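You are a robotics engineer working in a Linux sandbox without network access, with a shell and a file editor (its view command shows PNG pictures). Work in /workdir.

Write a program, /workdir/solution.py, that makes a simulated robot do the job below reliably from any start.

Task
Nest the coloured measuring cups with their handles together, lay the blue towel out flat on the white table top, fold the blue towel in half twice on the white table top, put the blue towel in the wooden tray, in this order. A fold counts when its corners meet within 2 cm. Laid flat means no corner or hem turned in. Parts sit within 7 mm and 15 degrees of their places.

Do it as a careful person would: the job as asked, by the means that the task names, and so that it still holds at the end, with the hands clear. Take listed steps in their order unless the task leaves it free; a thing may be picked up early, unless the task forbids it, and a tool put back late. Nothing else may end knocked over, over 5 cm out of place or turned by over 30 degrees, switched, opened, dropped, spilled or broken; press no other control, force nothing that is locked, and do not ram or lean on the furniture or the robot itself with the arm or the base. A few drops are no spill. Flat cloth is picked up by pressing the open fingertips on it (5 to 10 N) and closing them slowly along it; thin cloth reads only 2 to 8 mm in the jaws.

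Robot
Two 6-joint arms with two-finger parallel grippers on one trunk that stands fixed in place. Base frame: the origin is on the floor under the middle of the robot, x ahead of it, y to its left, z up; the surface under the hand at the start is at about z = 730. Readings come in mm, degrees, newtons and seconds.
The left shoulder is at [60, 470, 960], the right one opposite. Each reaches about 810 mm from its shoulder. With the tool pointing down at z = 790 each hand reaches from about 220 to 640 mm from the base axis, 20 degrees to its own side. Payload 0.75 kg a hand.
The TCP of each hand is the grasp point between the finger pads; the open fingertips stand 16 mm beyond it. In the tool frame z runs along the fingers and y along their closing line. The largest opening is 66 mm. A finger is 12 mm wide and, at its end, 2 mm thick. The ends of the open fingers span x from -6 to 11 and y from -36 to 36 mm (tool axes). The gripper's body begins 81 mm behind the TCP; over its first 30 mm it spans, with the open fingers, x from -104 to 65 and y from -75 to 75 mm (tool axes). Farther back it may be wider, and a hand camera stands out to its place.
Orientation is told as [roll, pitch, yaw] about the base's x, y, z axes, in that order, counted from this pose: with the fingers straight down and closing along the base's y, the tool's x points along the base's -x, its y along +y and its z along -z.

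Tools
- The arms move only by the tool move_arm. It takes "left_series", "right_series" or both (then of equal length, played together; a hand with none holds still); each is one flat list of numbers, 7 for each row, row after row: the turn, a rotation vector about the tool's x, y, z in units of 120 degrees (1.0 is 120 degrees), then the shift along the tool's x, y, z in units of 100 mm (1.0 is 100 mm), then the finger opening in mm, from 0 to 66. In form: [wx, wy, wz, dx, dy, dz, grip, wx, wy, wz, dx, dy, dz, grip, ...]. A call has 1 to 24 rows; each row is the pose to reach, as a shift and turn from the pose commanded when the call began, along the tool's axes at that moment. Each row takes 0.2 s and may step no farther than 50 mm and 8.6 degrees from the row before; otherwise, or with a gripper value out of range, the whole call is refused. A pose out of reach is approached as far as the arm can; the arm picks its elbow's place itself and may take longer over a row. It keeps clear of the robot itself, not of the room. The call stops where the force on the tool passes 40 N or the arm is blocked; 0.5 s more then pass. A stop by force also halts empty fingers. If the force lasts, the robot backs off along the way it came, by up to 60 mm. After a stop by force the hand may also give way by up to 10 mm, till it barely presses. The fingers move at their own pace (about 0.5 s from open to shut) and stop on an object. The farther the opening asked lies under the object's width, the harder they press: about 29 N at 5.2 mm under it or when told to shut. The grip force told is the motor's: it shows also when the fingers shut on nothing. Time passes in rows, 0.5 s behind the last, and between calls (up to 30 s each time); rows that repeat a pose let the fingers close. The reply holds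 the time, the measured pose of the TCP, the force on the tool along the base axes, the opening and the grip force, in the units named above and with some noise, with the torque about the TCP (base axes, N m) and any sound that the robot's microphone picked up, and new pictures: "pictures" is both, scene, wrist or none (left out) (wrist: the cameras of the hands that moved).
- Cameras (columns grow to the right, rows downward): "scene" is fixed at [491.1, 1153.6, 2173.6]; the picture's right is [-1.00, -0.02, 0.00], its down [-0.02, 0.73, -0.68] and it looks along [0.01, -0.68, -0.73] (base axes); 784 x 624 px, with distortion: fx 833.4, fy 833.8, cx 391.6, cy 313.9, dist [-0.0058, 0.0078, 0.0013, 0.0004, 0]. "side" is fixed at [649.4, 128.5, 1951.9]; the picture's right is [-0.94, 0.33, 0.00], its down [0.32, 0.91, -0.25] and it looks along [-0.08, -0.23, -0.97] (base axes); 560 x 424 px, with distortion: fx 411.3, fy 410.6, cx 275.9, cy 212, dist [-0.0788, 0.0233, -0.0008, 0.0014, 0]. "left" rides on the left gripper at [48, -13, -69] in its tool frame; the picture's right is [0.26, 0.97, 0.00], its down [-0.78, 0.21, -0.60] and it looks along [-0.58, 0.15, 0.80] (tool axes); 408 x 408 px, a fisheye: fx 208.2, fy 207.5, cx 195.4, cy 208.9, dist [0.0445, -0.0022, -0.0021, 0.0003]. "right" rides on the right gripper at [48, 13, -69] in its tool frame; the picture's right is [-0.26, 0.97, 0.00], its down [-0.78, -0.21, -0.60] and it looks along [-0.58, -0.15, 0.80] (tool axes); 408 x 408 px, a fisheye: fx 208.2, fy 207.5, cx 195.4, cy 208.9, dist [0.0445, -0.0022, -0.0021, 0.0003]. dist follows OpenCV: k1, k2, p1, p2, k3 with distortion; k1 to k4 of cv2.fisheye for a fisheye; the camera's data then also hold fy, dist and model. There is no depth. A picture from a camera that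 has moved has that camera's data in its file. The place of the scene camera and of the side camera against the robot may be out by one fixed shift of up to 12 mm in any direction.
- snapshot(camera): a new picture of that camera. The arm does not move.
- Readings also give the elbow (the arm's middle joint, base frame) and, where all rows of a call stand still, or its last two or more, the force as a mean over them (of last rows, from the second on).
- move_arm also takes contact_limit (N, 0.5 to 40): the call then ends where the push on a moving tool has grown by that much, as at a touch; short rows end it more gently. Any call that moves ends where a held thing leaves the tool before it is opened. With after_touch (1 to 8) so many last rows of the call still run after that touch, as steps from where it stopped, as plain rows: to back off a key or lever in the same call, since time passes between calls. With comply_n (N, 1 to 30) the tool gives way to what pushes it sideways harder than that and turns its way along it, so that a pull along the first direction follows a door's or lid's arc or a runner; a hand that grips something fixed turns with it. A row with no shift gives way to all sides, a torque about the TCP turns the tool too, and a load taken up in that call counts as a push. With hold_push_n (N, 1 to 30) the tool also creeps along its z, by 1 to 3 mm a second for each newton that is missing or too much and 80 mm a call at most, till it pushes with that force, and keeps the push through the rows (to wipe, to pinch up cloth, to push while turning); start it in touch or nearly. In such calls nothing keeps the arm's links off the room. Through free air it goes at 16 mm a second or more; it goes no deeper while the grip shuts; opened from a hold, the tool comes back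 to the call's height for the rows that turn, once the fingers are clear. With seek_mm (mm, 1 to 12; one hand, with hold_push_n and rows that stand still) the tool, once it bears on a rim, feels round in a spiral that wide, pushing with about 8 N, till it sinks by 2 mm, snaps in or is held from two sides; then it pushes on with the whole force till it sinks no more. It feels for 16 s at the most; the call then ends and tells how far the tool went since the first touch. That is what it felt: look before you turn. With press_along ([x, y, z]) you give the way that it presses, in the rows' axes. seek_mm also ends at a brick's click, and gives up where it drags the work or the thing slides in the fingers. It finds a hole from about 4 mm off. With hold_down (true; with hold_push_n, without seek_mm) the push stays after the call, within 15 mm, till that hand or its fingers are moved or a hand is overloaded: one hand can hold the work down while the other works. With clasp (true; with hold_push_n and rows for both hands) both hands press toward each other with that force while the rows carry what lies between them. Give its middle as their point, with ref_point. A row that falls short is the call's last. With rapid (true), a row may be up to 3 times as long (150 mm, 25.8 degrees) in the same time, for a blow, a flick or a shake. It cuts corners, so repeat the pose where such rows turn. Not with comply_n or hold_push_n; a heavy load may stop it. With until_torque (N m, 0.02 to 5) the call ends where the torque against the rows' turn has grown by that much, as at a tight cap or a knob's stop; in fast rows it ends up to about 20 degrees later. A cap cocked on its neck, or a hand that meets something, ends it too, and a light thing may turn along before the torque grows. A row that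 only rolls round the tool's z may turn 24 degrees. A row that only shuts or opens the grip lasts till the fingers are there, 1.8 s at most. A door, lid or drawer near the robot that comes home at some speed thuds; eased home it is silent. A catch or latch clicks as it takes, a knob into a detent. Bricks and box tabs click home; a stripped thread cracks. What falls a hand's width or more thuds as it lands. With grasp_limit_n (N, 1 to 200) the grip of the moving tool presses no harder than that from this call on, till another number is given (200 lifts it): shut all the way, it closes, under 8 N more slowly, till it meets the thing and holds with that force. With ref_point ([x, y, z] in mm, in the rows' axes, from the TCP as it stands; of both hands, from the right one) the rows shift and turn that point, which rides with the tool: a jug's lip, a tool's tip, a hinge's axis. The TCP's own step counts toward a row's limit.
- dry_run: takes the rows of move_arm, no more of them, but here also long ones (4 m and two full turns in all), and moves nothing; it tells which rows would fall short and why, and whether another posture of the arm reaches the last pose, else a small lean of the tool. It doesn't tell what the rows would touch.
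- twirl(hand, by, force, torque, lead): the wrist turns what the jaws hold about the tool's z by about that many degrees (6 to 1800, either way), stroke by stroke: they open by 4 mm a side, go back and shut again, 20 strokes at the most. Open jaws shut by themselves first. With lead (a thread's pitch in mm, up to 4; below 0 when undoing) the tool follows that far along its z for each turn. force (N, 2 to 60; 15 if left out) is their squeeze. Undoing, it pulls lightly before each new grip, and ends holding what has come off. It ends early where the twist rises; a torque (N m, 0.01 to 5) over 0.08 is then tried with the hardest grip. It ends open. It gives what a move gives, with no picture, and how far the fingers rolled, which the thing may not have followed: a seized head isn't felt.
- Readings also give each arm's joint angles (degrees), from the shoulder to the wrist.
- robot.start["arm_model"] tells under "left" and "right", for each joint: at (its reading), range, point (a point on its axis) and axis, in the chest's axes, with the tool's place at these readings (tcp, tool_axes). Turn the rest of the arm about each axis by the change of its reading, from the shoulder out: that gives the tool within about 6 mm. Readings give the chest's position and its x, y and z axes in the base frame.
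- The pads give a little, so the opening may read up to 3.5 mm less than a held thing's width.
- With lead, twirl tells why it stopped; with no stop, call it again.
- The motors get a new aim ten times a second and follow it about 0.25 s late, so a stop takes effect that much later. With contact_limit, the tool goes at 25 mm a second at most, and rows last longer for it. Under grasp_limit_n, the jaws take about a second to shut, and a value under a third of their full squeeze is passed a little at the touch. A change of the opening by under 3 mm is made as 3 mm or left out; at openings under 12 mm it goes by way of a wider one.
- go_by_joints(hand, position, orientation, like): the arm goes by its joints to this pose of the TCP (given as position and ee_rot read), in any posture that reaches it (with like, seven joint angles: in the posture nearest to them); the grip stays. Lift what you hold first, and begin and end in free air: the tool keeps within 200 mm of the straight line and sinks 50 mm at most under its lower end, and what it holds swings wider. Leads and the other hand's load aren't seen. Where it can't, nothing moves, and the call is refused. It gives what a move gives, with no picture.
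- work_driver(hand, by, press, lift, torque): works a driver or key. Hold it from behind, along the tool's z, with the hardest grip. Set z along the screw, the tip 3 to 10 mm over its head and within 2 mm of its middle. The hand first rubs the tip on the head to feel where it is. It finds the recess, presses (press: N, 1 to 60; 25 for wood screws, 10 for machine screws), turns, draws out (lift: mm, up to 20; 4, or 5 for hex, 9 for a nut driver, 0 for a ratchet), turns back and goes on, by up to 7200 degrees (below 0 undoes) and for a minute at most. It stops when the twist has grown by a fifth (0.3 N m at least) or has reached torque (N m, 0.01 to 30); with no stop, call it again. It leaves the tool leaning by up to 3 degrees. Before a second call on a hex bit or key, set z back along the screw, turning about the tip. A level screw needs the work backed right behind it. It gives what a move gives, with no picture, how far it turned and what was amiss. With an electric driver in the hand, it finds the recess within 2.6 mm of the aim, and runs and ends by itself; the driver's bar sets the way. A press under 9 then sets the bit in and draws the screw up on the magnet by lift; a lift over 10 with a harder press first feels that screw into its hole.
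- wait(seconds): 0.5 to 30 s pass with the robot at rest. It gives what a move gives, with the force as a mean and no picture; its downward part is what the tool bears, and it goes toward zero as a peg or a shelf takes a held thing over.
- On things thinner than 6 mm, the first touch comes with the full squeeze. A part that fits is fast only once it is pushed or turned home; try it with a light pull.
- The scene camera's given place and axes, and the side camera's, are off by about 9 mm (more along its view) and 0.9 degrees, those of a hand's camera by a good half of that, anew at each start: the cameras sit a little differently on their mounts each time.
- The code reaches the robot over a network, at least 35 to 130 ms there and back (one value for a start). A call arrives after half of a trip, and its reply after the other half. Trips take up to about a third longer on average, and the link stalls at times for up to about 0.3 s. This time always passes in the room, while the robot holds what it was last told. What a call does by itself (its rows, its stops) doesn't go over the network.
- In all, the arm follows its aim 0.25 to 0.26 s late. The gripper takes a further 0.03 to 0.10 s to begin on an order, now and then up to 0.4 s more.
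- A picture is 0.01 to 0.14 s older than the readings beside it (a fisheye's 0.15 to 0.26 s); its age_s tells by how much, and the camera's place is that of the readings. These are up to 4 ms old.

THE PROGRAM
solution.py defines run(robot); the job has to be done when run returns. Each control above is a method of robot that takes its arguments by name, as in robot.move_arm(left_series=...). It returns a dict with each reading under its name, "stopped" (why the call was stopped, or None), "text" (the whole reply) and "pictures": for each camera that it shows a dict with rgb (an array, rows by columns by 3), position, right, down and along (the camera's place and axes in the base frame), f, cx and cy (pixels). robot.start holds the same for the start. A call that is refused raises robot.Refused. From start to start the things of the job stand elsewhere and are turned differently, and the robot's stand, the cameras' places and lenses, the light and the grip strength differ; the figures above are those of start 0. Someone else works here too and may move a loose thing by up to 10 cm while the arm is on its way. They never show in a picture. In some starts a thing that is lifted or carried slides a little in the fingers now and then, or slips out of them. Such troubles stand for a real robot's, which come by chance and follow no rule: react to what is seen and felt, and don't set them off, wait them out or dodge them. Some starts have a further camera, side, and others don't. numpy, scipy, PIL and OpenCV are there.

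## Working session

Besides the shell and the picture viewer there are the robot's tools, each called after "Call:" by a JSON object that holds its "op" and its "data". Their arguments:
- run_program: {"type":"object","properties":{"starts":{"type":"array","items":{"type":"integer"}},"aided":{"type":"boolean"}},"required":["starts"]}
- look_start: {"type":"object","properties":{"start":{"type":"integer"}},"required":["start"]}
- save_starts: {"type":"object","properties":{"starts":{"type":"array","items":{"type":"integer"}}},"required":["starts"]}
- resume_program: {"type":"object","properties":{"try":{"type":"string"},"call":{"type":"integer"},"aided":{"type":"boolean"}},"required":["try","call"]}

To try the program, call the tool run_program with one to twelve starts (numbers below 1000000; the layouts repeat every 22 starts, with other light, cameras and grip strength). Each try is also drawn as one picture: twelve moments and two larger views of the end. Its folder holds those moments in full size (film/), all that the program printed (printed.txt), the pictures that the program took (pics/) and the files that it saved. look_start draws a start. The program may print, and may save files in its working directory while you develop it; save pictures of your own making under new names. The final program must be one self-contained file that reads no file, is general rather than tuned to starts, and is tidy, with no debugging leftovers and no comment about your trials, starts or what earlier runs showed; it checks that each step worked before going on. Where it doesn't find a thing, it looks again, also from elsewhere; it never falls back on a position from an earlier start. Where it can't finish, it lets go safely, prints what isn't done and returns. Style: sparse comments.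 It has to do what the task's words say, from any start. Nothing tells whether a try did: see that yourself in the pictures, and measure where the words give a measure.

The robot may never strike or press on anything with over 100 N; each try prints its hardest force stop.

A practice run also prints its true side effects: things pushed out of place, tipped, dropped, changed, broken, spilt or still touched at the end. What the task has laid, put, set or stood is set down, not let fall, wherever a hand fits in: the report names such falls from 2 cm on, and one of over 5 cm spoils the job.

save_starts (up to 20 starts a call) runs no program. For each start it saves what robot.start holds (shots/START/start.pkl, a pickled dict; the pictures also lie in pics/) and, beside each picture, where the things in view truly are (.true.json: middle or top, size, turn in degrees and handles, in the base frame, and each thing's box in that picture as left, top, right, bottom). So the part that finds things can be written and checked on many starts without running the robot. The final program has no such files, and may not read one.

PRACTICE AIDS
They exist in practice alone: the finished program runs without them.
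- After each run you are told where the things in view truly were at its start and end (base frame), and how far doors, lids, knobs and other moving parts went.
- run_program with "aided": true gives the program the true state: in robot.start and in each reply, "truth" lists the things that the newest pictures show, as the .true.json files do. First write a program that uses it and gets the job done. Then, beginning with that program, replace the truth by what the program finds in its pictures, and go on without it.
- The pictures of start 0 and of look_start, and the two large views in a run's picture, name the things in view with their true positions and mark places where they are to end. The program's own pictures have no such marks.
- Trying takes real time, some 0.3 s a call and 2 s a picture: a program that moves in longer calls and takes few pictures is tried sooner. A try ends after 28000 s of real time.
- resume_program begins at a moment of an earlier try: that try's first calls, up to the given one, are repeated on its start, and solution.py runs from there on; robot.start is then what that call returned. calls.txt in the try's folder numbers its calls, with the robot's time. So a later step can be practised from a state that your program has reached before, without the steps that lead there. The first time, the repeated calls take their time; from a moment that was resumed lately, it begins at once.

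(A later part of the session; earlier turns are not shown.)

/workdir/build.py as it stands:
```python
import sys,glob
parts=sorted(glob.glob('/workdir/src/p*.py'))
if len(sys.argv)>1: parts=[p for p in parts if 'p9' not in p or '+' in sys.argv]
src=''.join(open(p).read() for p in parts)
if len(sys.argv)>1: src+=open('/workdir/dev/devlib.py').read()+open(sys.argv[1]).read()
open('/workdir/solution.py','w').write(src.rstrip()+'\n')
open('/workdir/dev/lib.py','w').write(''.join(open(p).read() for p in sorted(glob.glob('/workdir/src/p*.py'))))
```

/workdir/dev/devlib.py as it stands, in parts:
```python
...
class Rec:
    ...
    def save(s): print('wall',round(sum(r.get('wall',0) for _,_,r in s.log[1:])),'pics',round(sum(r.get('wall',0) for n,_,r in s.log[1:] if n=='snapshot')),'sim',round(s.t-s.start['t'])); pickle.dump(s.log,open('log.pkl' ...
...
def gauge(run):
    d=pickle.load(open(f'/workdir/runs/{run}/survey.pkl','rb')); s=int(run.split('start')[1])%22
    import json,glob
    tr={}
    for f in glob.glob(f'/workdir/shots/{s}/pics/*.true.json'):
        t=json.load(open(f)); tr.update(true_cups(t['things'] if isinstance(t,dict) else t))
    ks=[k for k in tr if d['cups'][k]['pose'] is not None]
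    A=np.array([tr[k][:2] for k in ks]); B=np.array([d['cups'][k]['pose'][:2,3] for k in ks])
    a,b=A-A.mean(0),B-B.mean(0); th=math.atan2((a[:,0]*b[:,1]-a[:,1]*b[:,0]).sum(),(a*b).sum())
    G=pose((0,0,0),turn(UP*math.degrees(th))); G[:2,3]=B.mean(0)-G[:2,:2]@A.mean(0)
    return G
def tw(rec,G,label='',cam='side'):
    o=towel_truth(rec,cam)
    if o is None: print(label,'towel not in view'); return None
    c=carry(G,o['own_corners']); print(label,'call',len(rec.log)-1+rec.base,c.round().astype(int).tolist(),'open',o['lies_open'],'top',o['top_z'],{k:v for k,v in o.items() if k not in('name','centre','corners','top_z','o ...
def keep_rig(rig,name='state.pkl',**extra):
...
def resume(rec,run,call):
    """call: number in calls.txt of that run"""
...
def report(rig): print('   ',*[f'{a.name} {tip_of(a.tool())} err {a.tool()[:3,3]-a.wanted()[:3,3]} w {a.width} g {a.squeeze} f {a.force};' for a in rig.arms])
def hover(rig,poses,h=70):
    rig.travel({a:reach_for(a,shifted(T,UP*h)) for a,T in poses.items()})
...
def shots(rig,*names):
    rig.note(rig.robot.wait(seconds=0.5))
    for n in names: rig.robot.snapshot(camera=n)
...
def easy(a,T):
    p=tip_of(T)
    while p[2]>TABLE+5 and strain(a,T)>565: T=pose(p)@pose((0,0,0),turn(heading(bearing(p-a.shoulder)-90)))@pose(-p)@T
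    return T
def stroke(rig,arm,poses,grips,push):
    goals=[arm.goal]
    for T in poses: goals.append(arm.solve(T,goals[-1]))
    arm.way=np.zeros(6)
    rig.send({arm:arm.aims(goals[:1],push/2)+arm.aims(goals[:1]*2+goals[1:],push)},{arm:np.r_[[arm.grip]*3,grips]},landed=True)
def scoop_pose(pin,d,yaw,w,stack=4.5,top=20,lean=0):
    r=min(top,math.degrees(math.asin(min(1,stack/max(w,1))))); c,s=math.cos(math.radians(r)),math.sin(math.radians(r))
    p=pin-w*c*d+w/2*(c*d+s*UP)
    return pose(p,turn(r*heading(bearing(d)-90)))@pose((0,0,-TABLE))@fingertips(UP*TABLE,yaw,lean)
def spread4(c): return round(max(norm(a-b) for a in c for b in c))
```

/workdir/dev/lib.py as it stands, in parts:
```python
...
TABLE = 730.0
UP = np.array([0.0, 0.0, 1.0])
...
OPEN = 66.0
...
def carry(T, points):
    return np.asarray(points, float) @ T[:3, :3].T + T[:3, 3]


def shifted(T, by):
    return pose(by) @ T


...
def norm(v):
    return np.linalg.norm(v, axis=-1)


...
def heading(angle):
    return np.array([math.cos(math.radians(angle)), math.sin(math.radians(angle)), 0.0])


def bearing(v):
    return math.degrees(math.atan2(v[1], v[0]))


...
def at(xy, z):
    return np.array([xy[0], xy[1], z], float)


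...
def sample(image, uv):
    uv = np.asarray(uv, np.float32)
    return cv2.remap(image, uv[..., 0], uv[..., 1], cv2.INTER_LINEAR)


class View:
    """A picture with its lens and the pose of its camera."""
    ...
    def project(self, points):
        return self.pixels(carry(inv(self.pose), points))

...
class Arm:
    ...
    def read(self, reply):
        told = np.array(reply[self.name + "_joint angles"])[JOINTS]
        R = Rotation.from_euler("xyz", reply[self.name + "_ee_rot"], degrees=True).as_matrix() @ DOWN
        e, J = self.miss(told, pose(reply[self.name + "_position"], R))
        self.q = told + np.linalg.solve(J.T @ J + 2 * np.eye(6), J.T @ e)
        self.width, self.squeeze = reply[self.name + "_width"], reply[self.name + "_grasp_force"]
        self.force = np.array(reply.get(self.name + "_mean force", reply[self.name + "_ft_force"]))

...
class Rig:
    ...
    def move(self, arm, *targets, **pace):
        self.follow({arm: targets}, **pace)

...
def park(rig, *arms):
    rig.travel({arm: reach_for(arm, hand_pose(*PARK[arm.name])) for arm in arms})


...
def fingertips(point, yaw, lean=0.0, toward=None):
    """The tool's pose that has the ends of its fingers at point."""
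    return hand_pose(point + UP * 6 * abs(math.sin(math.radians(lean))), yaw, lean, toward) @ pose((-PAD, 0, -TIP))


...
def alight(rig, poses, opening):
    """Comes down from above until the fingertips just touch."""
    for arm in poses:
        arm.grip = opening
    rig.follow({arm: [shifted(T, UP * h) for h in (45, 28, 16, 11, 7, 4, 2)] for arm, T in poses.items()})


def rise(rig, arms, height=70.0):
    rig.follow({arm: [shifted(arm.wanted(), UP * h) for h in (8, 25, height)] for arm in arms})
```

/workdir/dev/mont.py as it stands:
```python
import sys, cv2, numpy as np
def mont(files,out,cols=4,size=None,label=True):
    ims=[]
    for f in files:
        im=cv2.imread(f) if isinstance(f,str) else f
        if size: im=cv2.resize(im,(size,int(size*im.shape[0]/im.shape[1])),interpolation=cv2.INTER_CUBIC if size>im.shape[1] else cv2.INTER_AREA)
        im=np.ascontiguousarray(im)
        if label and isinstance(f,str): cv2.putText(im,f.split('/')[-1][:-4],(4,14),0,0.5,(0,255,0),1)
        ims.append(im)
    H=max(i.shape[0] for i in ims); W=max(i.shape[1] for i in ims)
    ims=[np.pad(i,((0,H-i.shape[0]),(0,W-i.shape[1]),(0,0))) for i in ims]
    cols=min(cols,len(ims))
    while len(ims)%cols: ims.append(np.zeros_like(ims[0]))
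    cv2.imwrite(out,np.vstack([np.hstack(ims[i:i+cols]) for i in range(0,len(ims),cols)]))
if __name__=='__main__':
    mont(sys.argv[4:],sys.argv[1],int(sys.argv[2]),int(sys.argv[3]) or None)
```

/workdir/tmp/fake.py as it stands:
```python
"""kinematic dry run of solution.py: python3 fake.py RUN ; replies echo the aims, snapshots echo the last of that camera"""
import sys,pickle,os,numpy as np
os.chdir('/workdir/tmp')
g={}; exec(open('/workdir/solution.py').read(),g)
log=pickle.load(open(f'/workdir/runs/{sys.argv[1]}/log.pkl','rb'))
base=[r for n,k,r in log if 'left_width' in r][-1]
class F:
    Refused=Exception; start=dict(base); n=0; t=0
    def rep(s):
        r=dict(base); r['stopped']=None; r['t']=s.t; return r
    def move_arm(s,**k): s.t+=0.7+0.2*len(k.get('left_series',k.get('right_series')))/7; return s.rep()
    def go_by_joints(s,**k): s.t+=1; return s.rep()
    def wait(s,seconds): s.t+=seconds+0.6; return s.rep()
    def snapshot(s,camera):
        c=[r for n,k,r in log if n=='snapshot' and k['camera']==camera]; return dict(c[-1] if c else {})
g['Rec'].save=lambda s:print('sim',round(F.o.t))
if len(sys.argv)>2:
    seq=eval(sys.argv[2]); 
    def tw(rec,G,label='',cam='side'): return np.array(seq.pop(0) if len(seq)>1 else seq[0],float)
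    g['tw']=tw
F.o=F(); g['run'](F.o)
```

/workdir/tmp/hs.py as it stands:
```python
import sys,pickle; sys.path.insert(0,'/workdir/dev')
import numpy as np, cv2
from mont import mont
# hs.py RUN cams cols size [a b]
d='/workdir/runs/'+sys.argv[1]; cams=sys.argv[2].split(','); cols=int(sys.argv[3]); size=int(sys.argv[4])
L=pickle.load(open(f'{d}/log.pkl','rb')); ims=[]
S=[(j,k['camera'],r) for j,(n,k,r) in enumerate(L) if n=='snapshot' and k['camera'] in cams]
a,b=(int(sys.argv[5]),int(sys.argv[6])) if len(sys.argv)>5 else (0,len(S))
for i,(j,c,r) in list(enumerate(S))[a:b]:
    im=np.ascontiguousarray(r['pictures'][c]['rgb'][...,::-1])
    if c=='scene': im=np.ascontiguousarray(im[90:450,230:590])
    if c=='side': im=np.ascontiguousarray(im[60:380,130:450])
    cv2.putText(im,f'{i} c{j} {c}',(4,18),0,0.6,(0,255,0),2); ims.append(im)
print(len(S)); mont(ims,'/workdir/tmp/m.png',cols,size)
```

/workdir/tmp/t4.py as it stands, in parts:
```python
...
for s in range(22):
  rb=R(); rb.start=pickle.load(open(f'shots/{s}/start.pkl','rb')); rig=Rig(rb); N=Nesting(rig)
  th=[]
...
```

Call:
{"op": "resume_program", "data": {"try": "036_start0", "call": 459, "aided": true}}

```text
start 0: the program crashed; ended at 719 s after 36 calls; force stops 0; side effects: checked towel is still touched; picture: runs/042_start0/film.png
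truly, at the start (base frame, mm): plastic measure middle [636.0, 111.0, 753.0], turned 6.0 degrees; plastic measure middle [681.0, -105.0, 753.0], turned 37.0 degrees; plastic measure middle [308.0, 231.0, 753.0], turned -155.0 degrees; plastic measure middle [350.0, 98.0, 752.0], turned 174.0 degrees; plastic measure middle [545.0, 270.0, 752.0], turned 146.0 degrees; plastic measure middle [519.0, -9.0, 752.0], turned -3.0 degrees; plastic measure middle [337.0, -41.0, 751.0], turned 172.0 degrees; blue towel middle [505.0, -223.0, 758.0], its own corners [[544.0, -225.0, 731.0], [477.0, -349.0, 731.0], [553.0, -265.0, 731.0], [487.0, -93.0, 731.0]], 18% lying open; white table top top [595.0, -190.0, 730.0], turned 90.0 degrees; wooden tray top [555.0, -499.0, 736.0], turned -93.0 degrees
truly, at the end (base frame, mm): plastic measure middle [452.0, 262.0, 753.0], turned 81.0 degrees; plastic measure middle [448.0, 263.0, 757.0], turned 85.0 degrees; plastic measure middle [450.0, 265.0, 761.0], turned 82.0 degrees; plastic measure middle [452.0, 267.0, 764.0], turned 79.0 degrees; plastic measure middle [452.0, 270.0, 768.0], turned 79.0 degrees; plastic measure middle [453.0, 270.0, 771.0], turned 79.0 degrees; plastic measure middle [451.0, 272.0, 775.0], turned 81.0 degrees; blue towel middle [532.0, -192.0, 746.0], its own corners [[631.0, -263.0, 734.0], [577.0, -224.0, 779.0], [579.0, -233.0, 786.0], [481.0, -199.0, 738.0]], 26% lying open; white table top top [595.0, -190.0, 730.0], turned 90.0 degrees; wooden tray top [555.0, -499.0, 736.0], turned -93.0 degrees; wooden tray middle [555.0, -499.0, 745.0], turned -93.0 degrees
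c call 460 [[544, -101, 731], [546, -94, 732], [549, -92, 733], [548, -96, 737]] open 0.27 top 747.0 
===== 40 rev 10
   w 3.9 28.9
up call 469 [[489, -204, 820], [491, -197, 819], [491, -194, 821], [493, -198, 833]] open 0.21 top 834.0 
released call 475 [[594, -245, 731], [595, -234, 731], [593, -238, 735], [538, -207, 748]] open 0.26 top 761.0 
   spread 70
===== 34 rev 70
   w 3.6 18.0
up call 482 [[526, -229, 798], [529, -220, 797], [532, -223, 815], [513, -199, 789]] open 0.22 top 826.0 
released call 488 [[642, -259, 734], [630, -241, 732], [645, -252, 737], [575, -224, 740]] open 0.27 top 760.0 
   spread 76
===== 34 roll 76
   w 3.9 4.7
up call 495 [[627, -262, 734], [573, -223, 779], [575, -232, 786], [477, -198, 738]] open 0.26 top 815.0 
wall 184 pics 12 sim 56
Traceback (most recent call last):
  File "solution.py", line 1193, in run
    T=scoop_pose(pin,d,75,6,stack=6,top=32,lean=lean); rig.move(R,*[shifted(T,UP*h) for h in (30,16,8,5)]); ws=np.arange(10,w0+8,5)
                                                       ~~~~~~~~^^^^^^^^^^^^^^^^^^^^^^^^^^^^^^^^^^^^^^^^^^^
  File "solution.py", line 351, in move
    self.follow({arm: targets}, **pace)
    ~~~~~~~~~~~^^^^^^^^^^^^^^^^^^^^^^^^
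  File "solution.py", line 345, in follow
    raise Trouble(f"the {arm.name} hand cannot reach {T[:3, 3].round()}")
<run_path>.Trouble: the right hand cannot reach [ 608. -243.  776.]
```

```bash
cd /workdir; python3 tmp/hs.py 042_start0 left,right,scene 5 300
```

```text
5
```

View /workdir/tmp/m.png

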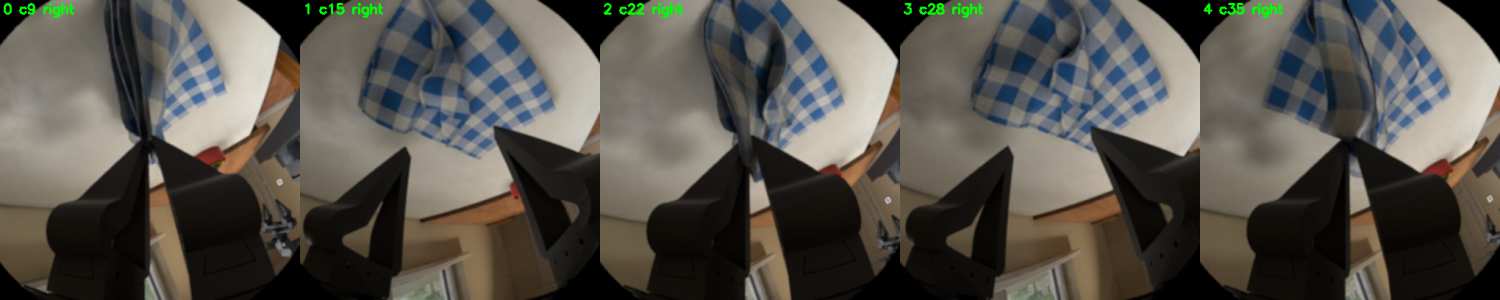

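```bash
cd /workdir; cat > dev/e17.py <<'E'

def run(robot):
    rec=Rec(robot)
    try:
        rig=resume(rec,'036_start0',459); G=gauge('010_start0'); L,R=rig.arms
        c=tw(rec,G,'c'); d=heading(165); O=at(c.mean(0),TABLE); park(rig,L)
        depth=36; w0=55; pin=O+depth*d; P={R:scoop_pose(pin,d,75,w0,lean=28)}
        hover(rig,P); alight(rig,P,w0); ws=np.linspace(w0,0,12)[1:]
        stroke(rig,R,[shifted(scoop_pose(pin,d,75,max(w,6),top=12,lean=28),UP*2) for w in ws],ws,4); report(rig); shots(rig,'right'); e=tw(rec,G,'shut')
        def way(pts,**k): rig.move(R,*[easy(R,fingertips(at(p,TABLE+z),yaw,lean,yaw+90)) for p,z,yaw,lean in pts],**k)
        E=pin; T=carry(G,(555,-499,0)); n=heading(33); S=T+145*n
        way([(E,12,75,10),(E+10*d,60,75,5),(E+60*d,170,75,0),(E+70*d+(0,-30,0),260,70,0),(S,280,-50,0)],step=25); tw(rec,G,'over')
        way([(S-s*n,z+6,-50,r) for s,z,r in ((0,240,0),(15,221,5),(50,207,10),(100,172,15),(170,98,15),(232,22,15))],step=15)
        pin=at(S-240*n,TABLE+6); d=heading(40); T0=scoop_pose(pin,d,-50,6,top=12); rig.move(R,shifted(T0,UP*8),shifted(T0,UP*4),shifted(T0,UP*2)); report(rig); tw(rec,G,'down'); shots(rig,'right')
        ws=np.arange(11,47,5.); stroke(rig,R,[shifted(scoop_pose(pin,d,-50,w,top=12),UP*2) for w in ws],ws,2); report(rig); shots(rig,'right'); tw(rec,G,'open'); rise(rig,[R])
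        R.grip=OPEN; way([(T-40*heading(0),200,0,0)]); shots(rig,'right'); c=tw(rec,G,'released'); print(spread4(c))
    finally: rec.save()
E
python3 build.py dev/e17.py; python3 tmp/fake.py 036_start0 "[[[546,-96,731]]*4]" 2>&1 | tail -2 | cut -c1-200
```

```text
0
sim 37
```

Call:
{"op": "resume_program", "data": {"try": "036_start0", "call": 459, "aided": true}}

```text
start 0: the program ran to its end; ended at 706 s after 26 calls; force stops 0; side effects: none; picture: runs/043_start0/film.png
truly, at the start (base frame, mm): plastic measure middle [636.0, 111.0, 753.0], turned 6.0 degrees; plastic measure middle [681.0, -105.0, 753.0], turned 37.0 degrees; plastic measure middle [308.0, 231.0, 753.0], turned -155.0 degrees; plastic measure middle [350.0, 98.0, 752.0], turned 174.0 degrees; plastic measure middle [545.0, 270.0, 752.0], turned 146.0 degrees; plastic measure middle [519.0, -9.0, 752.0], turned -3.0 degrees; plastic measure middle [337.0, -41.0, 751.0], turned 172.0 degrees; blue towel middle [505.0, -223.0, 758.0], its own corners [[544.0, -225.0, 731.0], [477.0, -349.0, 731.0], [553.0, -265.0, 731.0], [487.0, -93.0, 731.0]], 18% lying open; white table top top [595.0, -190.0, 730.0], turned 90.0 degrees; wooden tray top [555.0, -499.0, 736.0], turned -93.0 degrees
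truly, at the end (base frame, mm): plastic measure middle [452.0, 262.0, 753.0], turned 81.0 degrees; plastic measure middle [448.0, 263.0, 757.0], turned 85.0 degrees; plastic measure middle [450.0, 265.0, 761.0], turned 82.0 degrees; plastic measure middle [452.0, 267.0, 764.0], turned 79.0 degrees; plastic measure middle [452.0, 270.0, 768.0], turned 79.0 degrees; plastic measure middle [453.0, 270.0, 771.0], turned 79.0 degrees; plastic measure middle [451.0, 272.0, 775.0], turned 81.0 degrees; blue towel middle [563.0, -468.0, 755.0], its own corners [[553.0, -407.0, 737.0], [465.0, -554.0, 739.0], [464.0, -563.0, 744.0], [462.0, -565.0, 750.0]], 25% lying open; white table top top [595.0, -190.0, 730.0], turned 90.0 degrees; wooden tray top [554.0, -500.0, 736.0], turned -93.0 degrees; wooden tray middle [554.0, -500.0, 745.0], turned -93.0 degrees
c call 460 [[544, -101, 731], [546, -94, 732], [549, -92, 733], [548, -96, 737]] open 0.27 top 747.0 
    left [296.8 333.2 986.6] err [-0.9  1.9  1. ] w 65.8 g 0.0 f [ 2.7 -1.8 -0.8]; right [517.5 -88.9 739.1] err [ 1.8 -1.5  3.7] w 3.9 g 4.7 f [6.9 3.4 0.7];
shut call 467 [[537, -103, 733], [518, -91, 741], [519, -90, 751], [520, -89, 760]] open 0.26 top 760.0 
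over call 470 [[584, -445, 783], [668, -418, 1013], [670, -424, 1023], [671, -428, 1031]] open 0.13 top 1031.0 
    left [296.4 333.6 987.4] err [-1.4  2.3  1.9] w 65.8 g 0.1 f [ 0.9 -0.7 -0.9]; right [ 474.1 -550.9  743.5] err [4.1 0.8 4.9] w 4.4 g 5.1 f [-6.9  2.9  6.7];
down call 474 [[551, -405, 737], [471, -547, 747], [476, -554, 754], [480, -558, 761]] open 0.24 top 794.0 
    left [296.4 333.7 987.6] err [-1.4  2.5  2.1] w 65.8 g 0.0 f [ 1.   0.2 -1.1]; right [ 457.8 -564.5  742.6] err [3.1 0.1 2.3] w 45.5 g 0.0 f [-1.   1.1 -1.8];
open call 480 [[550, -406, 737], [462, -553, 739], [461, -562, 744], [459, -565, 750]] open 0.25 top 793.0 
released call 485 [[550, -406, 737], [462, -553, 739], [461, -562, 744], [459, -564, 750]] open 0.25 top 793.0 
183
wall 153 pics 12 sim 43
```

```bash
cd /workdir; python3 tmp/hs.py 043_start0 left,right,scene 4 380
```

```text
4
```

View /workdir/tmp/m.png

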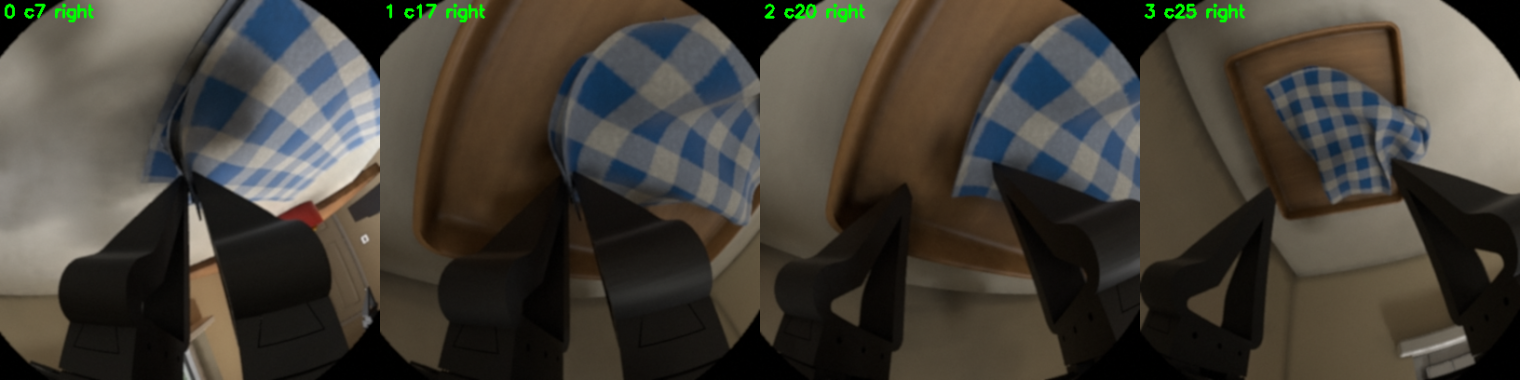

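```bash
cd /workdir; cat dev/e3.py dev/e4.py | cut -c1-260; ls runs | tr '\n' ' '; for r in 021 022 023 024; do echo == $r; head -3 runs/${r}_start0/calls.txt | tail -1 | cut -c1-80; grep -v "^ *left\|touch\|pose\|STOP" runs/${r}_start0/printed.txt | cut -c1-200 | head -16; done
```

```text
def run(robot):
    rec=Rec(robot); np.set_printoptions(precision=2,suppress=True,linewidth=200)
    try:
        rig=Rig(rec); a=rig.left
        for arm in rig.arms: rig.jump(arm, reach_for(arm, hand_pose(*PARK[arm.name])))
        rng=np.random.default_rng(0)
        for name in ('plain','steps','centre'):
            E=[];Q=[]
            for rep in range(8):
                T=hand_pose((rng.uniform(350,500),rng.uniform(190,260),880),rng.uniform(-100,40))
                side=heading(rng.uniform(0,360))*80
                go(rig,a,shifted(T,UP*30+side))
                rig.move(a,shifted(T,UP*20),step=20)
                rig.move(a,shifted(T,UP*6),step=4)
                err=lambda:a.tool()[:3,3]-T[:3,3]
                e=[err()]; Q.append(a.q-a.goal)
                if name=='plain':
                    rig.move(a,shifted(T,UP*3),step=3); e.append(err())
                    rig.move(a,T,step=3); e.append(err())
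                    rig.move(a,shifted(T,-UP*6),step=3); e.append(err())
                elif name=='steps':
                    off=np.zeros(3)
                    for z in (3,0,-6):
                        off[:2]-=0.7*err()[:2]
                        rig.move(a,shifted(T,UP*z+off),step=3); e.append(err())
                else:
                    for z in (3,0,-6):
                        q=a.solve(shifted(T,UP*z)); d=q-a.q
                        aim=a.aim+d
                        a.goal=q; rig.send({a:[(aim+a.aim)/2,aim]}); e.append(err())
                E.append(e)
            E=np.array(E); print(name,'lat rms',np.sqrt((E[...,:2]**2).sum(2).mean(0)),'max',norm(E[...,:2]).max(0),'z',E[...,2].mean(0),E[...,2].std(0)); print('  q err',np.mean(Q,0),np.std(Q,0))
    finally: rec.save()

def pinch(rig,poses,opening=40,depth=2,rows=10):
    for a in poses: a.grip=opening
    rig.follow({a:[shifted(T,UP*40),shifted(T,UP*12)] for a,T in poses.items()},step=20)
    rig.follow({a:[shifted(T,-UP*depth)] for a,T in poses.items()},step=4)
    for a,T in poses.items(): print(' pressed',a.name,a.tool()[:3,3]-T[:3,3],a.force)
    rig.fingers(list(poses),0,rows)
    for a,T in poses.items(): print(' shut',a.name,a.tool()[:3,3]-T[:3,3],a.force,a.width)
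    rig.follow({a:[shifted(T,UP*30)] for a,T in poses.items()},step=8)
    for a,T in poses.items(): print(' lifted',a.name,a.force,a.width)
def run(robot):
    rec=Rec(robot)
    try:
        rig,_=restore(rec,'/workdir/runs/010_start0/state.pkl'); G=gauge('010_start0'); L,R=rig.arms
        c=tw(rec,G)
        for place in [((430,-220,900),0,0),((480,-330,880),90,0),((490,-120,880),-90,0),((400,-220,830),0,30)]:
            go(rig,R,hand_pose(*place)); rig.look(R)
        TR=hand_pose(at(c[1][:2]+[4,22],TABLE),90)@pose((-PAD,0,-TIP))
        go(rig,R,shifted(TR,UP*80)); rig.look(R)
        pinch(rig,{R:TR}); rig.look(R); tw(rec,G,'grab')
        rig.move(R,shifted(TR,UP*100)); rig.look(R); tw(rec,G,'100')
        rig.move(R,hand_pose((400,-200,950),90)); rig.look(R); tw(rec,G,'950')
        rig.move(R,hand_pose((380,-150,1060),60,30)); rig.look(R); tw(rec,G,'1060')
        go(rig,L,hand_pose((380,120,900),-90,60)); rig.look(L); rec.snapshot(camera='scene')
        keep_rig(rig)
    finally: rec.save()
003_start0 004_start0 004_start1 004_start2 004_start7 005_start0 006_start0 006_start17 006_start3 006_start5 007_start0 007_start17 007_start3 007_start5 008_start0 008_start1 009_start1 009_start6 010_start0 010_start1 011_start0 012_start0 013_start0 014_start0 015_start0 016_start0 017_start0 018_start0 019_start0 020_start0 021_start0 022_start0 023_start0 024_start0 025_start0 026_start0 027_start0 028_start0 029_start0 030_start0 031_start0 032_start0 033_start0 034_start0 035_start0 036_start0 037_start0 038_start0 039_start0 040_start0 041_start0 042_start0 043_start0 == 021
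3 5.0 s move_arm
 wedge 0.95 [422.  54.] 290 off truth [1. 2.]
410 [ 5.2 -4.9  0.5] [-5.  -0.6 -2.2] 410.1428001615484 2.1 1.8
435 [ 5.3 -4.9 -0.2] [6.  1.9 0.3] 435.6498851573141 2.1 1.8
450 [ 5.1 -5.1  0.6] [5.9 3.  0.5] 448.72397740565674 2.1 1.8
stretched call 346 [[321, 48, 775], [330, -288, 1001], [319, -69, 841], [331, 205, 1008]] open 0.21 top 1011.0 
wall 64 pics 8 sim 25
== 022
3 5.0 s move_arm
ears call 355 [[300, -12, 732], [514, -341, 754], [294, -184, 731], [546, 134, 738]] open 0.59 top 769.0 
 wedge 0.93 [304.  -11.6] 350 off truth [4. 0.]
330 [-0.3 -0.3 -3.7] [ 0.9  0.1 -3.4] 330.06384801647175 2.6 1.8
360 [ 7.7 -6.1  1.6] [ 6.8  2.  -0.5] 357.4593015446016 2.6 1.8
372 [ 8.  -8.1  2.6] [7.  3.6 0.3] 368.0727603466485 2.6 1.8
curtain call 369 [[488, 112, 1037], [494, -290, 1032], [483, -37, 931], [576, 132, 822]] open 0.2 top 1057.0 
down call 372 [[288, 115, 756], [290, -299, 739], [374, -27, 731], [548, 135, 731]] open 0.48 top 767.0 
released call 375 [[271, 108, 745], [301, -295, 735], [373, -30, 731], [550, 132, 731]] open 0.49 top 766.0 
wall 113 pics 11 sim 47
== 023
3 5.0 s move_arm
ears call 355 [[298, -4, 732], [533, -331, 737], [295, -177, 731], [511, 156, 767]] open 0.58 top 767.0 
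 wedge 0.97 [ 294.3 -178.6] 10 off truth [-1. -2.]
320 [ 0.3  0.1 -3.5] [-5.  -0.3 -2.7] 320.42469159054906 2.1 2.9
345 [ 6.8 -7.4  1.5] [7.6 2.4 0.3] 344.8150471243417 2.1 2.9
355 [ 6.9 -7.1  1.7] [7.1 2.  0.3] 354.1681814450939 2.1 2.9
curtain call 368 [[458, 97, 790], [530, -307, 796], [478, -280, 1028], [479, 98, 1041]] open 0.19 top 1050.0 
down call 371 [[471, 113, 731], [553, -306, 731], [273, -292, 756], [280, 98, 774]] open 0.78 top 774.0 
released call 386 [[471, 113, 731], [553, -306, 731], [261, -293, 733], [253, 81, 740]] open 0.82 top 770.0 
wall 246 pics 21 sim 51
== 024
3 5.0 s move_arm
 dragged [-3.6 -4.3  2.5] [-9.1  4.6  9.7]
a call 392 [[544, 124, 731], [553, -305, 731], [259, -269, 732], [326, 157, 731]] open 0.9 top 751.0 
   sides [429, 295, 431, 221] diag 485 515
 dragged [-1.5 -0.7  1.4] [ 4.2 -8.8 -0.6]
b call 398 [[544, 124, 731], [553, -305, 731], [259, -269, 732], [326, 157, 731]] open 0.9 top 751.0 
   sides [429, 295, 431, 221] diag 485 515
 dragged [0.6 2.9 3.3] [3.3 6.3 4.7]
c call 404 [[541, 119, 731], [555, -306, 731], [258, -284, 731], [311, 146, 732]] open 0.91 top 750.0 
   sides [425, 297, 433, 232] diag 492 514
wall 67 pics 6 sim 30
```

```bash
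cd /workdir; for r in 019 020 021 022 023; do echo == $r; ls runs/${r}_start0 | tr '\n' ' '; done; echo; grep -l "ears" dev/*.py; grep -l "stretched" dev/*.py; sed -n '/^def run(/,$p' runs/023_start0/solution.py 2>/dev/null | cut -c1-250
```

```text
== 019
calls.txt film film.png log.pkl pics printed.txt solution.py == 020
calls.txt film film.png log.pkl pics printed.txt solution.py == 021
calls.txt film film.png log.pkl pics printed.txt solution.py == 022
calls.txt film film.png log.pkl pics printed.txt solution.py == 023
calls.txt film film.png log.pkl pics printed.txt solution.py 
dev/devlib.py
dev/e14.py
dev/e15.py
dev/lib.py
def run(robot):
    rec=Rec(robot)
    try:
        rig=resume(rec,'022_start0',352); G=gauge('010_start0'); L,R=rig.arms
        rig.fingers([R],50); rig.move(R,shifted(R.wanted(),(-60,0,100)))
        c=tw(rec,G,'ears')
        T=grab(rig,R,c[2][:2]); rig.follow({R:[shifted(T,UP*60)],L:[shifted(L.wanted(),UP*60)]},step=15)
        for w in (320,345,355):
            run2(rig,[both(500,w,1060,lean=40,yl=-45,yr=45)],step=30)
            print(w,L.force,R.force,norm(L.tool()[:3,3]-R.tool()[:3,3]),L.width,R.width)
        tw(rec,G,'curtain'); rec.snapshot(camera='scene')
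        run2(rig,[both(530,355,1010,lean=40,yl=-45,yr=45),both(420,355,870,lean=20,yl=-45,yr=45),both(300,355,765,lean=0,yl=-45,yr=45)],step=20)
        tw(rec,G,'down'); rig.look(L); rig.look(R); rig.fingers([L,R],60,10); rig.follow({a:[shifted(a.wanted(),UP*120)] for a in rig.arms}); rig.look(L); rig.look(R)
        overview(rig); tw(rec,G,'released')
    finally: rec.save()
```

```bash
cd /workdir; python3 - <<'E'
import pickle,json,glob,sys
sys.path.insert(0,'dev')
import numpy as np, cv2
exec(open('dev/lib.py').read())
from mont import mont
ims=[]
for s in range(22):
    st=pickle.load(open(f'shots/{s}/start.pkl','rb'))
    tr=None
    for f in glob.glob(f'shots/{s}/pics/*.true.json'):
        t=json.load(open(f)); t=t['things'] if isinstance(t,dict) else t
        for o in t:
            if 'towel' in o['name']: tr=o
    c=np.array(tr['own_corners']); m=np.array(tr['centre'])
    print(s,m[:2],c.round().astype(int).tolist(),round(norm(c[1]-c[3])),round(bearing(c[3]-c[1])),tr['lies_open'],'side' in st['pictures'])
    v=View(st['pictures']['scene']); g=np.arange(-200,200,1.6)
    P=np.stack(np.meshgrid(m[0]+g,m[1]-g,[745]),-1)[:,:,0]
    im=np.ascontiguousarray(sample(v.rgb,v.project(P))[...,::-1])
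    for i,p in enumerate(c): cv2.putText(im,str(i),(int((p[0]-m[0]+200)/1.6),int((m[1]-p[1]+200)/1.6)),0,0.5,(0,0,255),1)
    cv2.putText(im,str(s),(4,18),0,0.6,(0,255,0),2); ims.append(im)
mont(ims,'tmp/m.png',8,200)
E
```

```text
0 [ 505. -223.] [[544, -225, 731], [477, -349, 731], [553, -265, 731], [487, -93, 731]] 256 88 0.18 True
1 [ 446. -221.] [[499, -212, 731], [408, -329, 731], [486, -277, 738], [429, -83, 731]] 247 85 0.19 True
2 [ 430. -224.] [[491, -216, 733], [394, -338, 731], [469, -304, 767], [406, -92, 731]] 246 87 0.19 True
3 [ 453. -268.] [[500, -259, 731], [437, -385, 731], [483, -346, 794], [438, -138, 731]] 247 90 0.18 True
4 [ 419. -230.] [[473, -227, 731], [380, -337, 731], [473, -279, 796], [415, -78, 731]] 261 82 0.19 True
5 [ 496. -261.] [[540, -259, 731], [469, -384, 731], [550, -328, 741], [471, -129, 731]] 255 90 0.18 True
6 [ 467. -225.] [[522, -235, 731], [405, -333, 731], [485, -299, 757], [450, -86, 731]] 251 80 0.19 True
7 [ 396. -190.] [[444, -178, 731], [382, -300, 731], [457, -229, 794], [344, -58, 741]] 245 99 0.19 True
8 [ 455. -173.] [[494, -175, 731], [427, -299, 731], [503, -215, 731], [437, -43, 731]] 256 88 0.18 True
9 [ 494. -216.] [[537, -209, 731], [470, -337, 731], [537, -307, 781], [473, -82, 731]] 255 89 0.18 True
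10 [ 433. -270.] [[482, -263, 731], [426, -396, 731], [498, -327, 743], [401, -126, 731]] 271 95 0.19 True
11 [ 455. -173.] [[494, -175, 731], [427, -299, 731], [503, -215, 731], [437, -43, 731]] 256 88 0.18 True
12 [ 455. -173.] [[494, -175, 731], [427, -299, 731], [503, -215, 731], [437, -43, 731]] 256 88 0.18 True
13 [ 505. -273.] [[544, -275, 731], [477, -399, 731], [553, -315, 731], [487, -143, 731]] 256 88 0.18 True
14 [ 453. -209.] [[497, -202, 731], [424, -332, 731], [505, -274, 748], [443, -80, 731]] 253 86 0.18 True
15 [ 455. -173.] [[494, -175, 731], [427, -299, 731], [503, -215, 731], [437, -43, 731]] 256 88 0.18 True
16 [ 329. -224.] [[377, -214, 731], [331, -363, 731], [378, -280, 788], [294, -97, 731]] 269 98 0.19 True
17 [ 495. -257.] [[543, -251, 731], [477, -381, 731], [542, -306, 731], [471, -110, 731]] 271 91 0.19 True
18 [ 505. -223.] [[544, -225, 731], [477, -349, 731], [553, -265, 731], [487, -93, 731]] 256 88 0.18 True
19 [ 463. -263.] [[504, -241, 731], [481, -386, 731], [515, -313, 756], [384, -137, 731]] 267 111 0.21 True
20 [ 484. -268.] [[525, -264, 731], [454, -384, 731], [524, -341, 783], [468, -135, 731]] 249 87 0.18 True
21 [ 492. -213.] [[531, -204, 731], [460, -328, 731], [534, -292, 746], [492, -49, 738]] 281 83 0.18 True
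```

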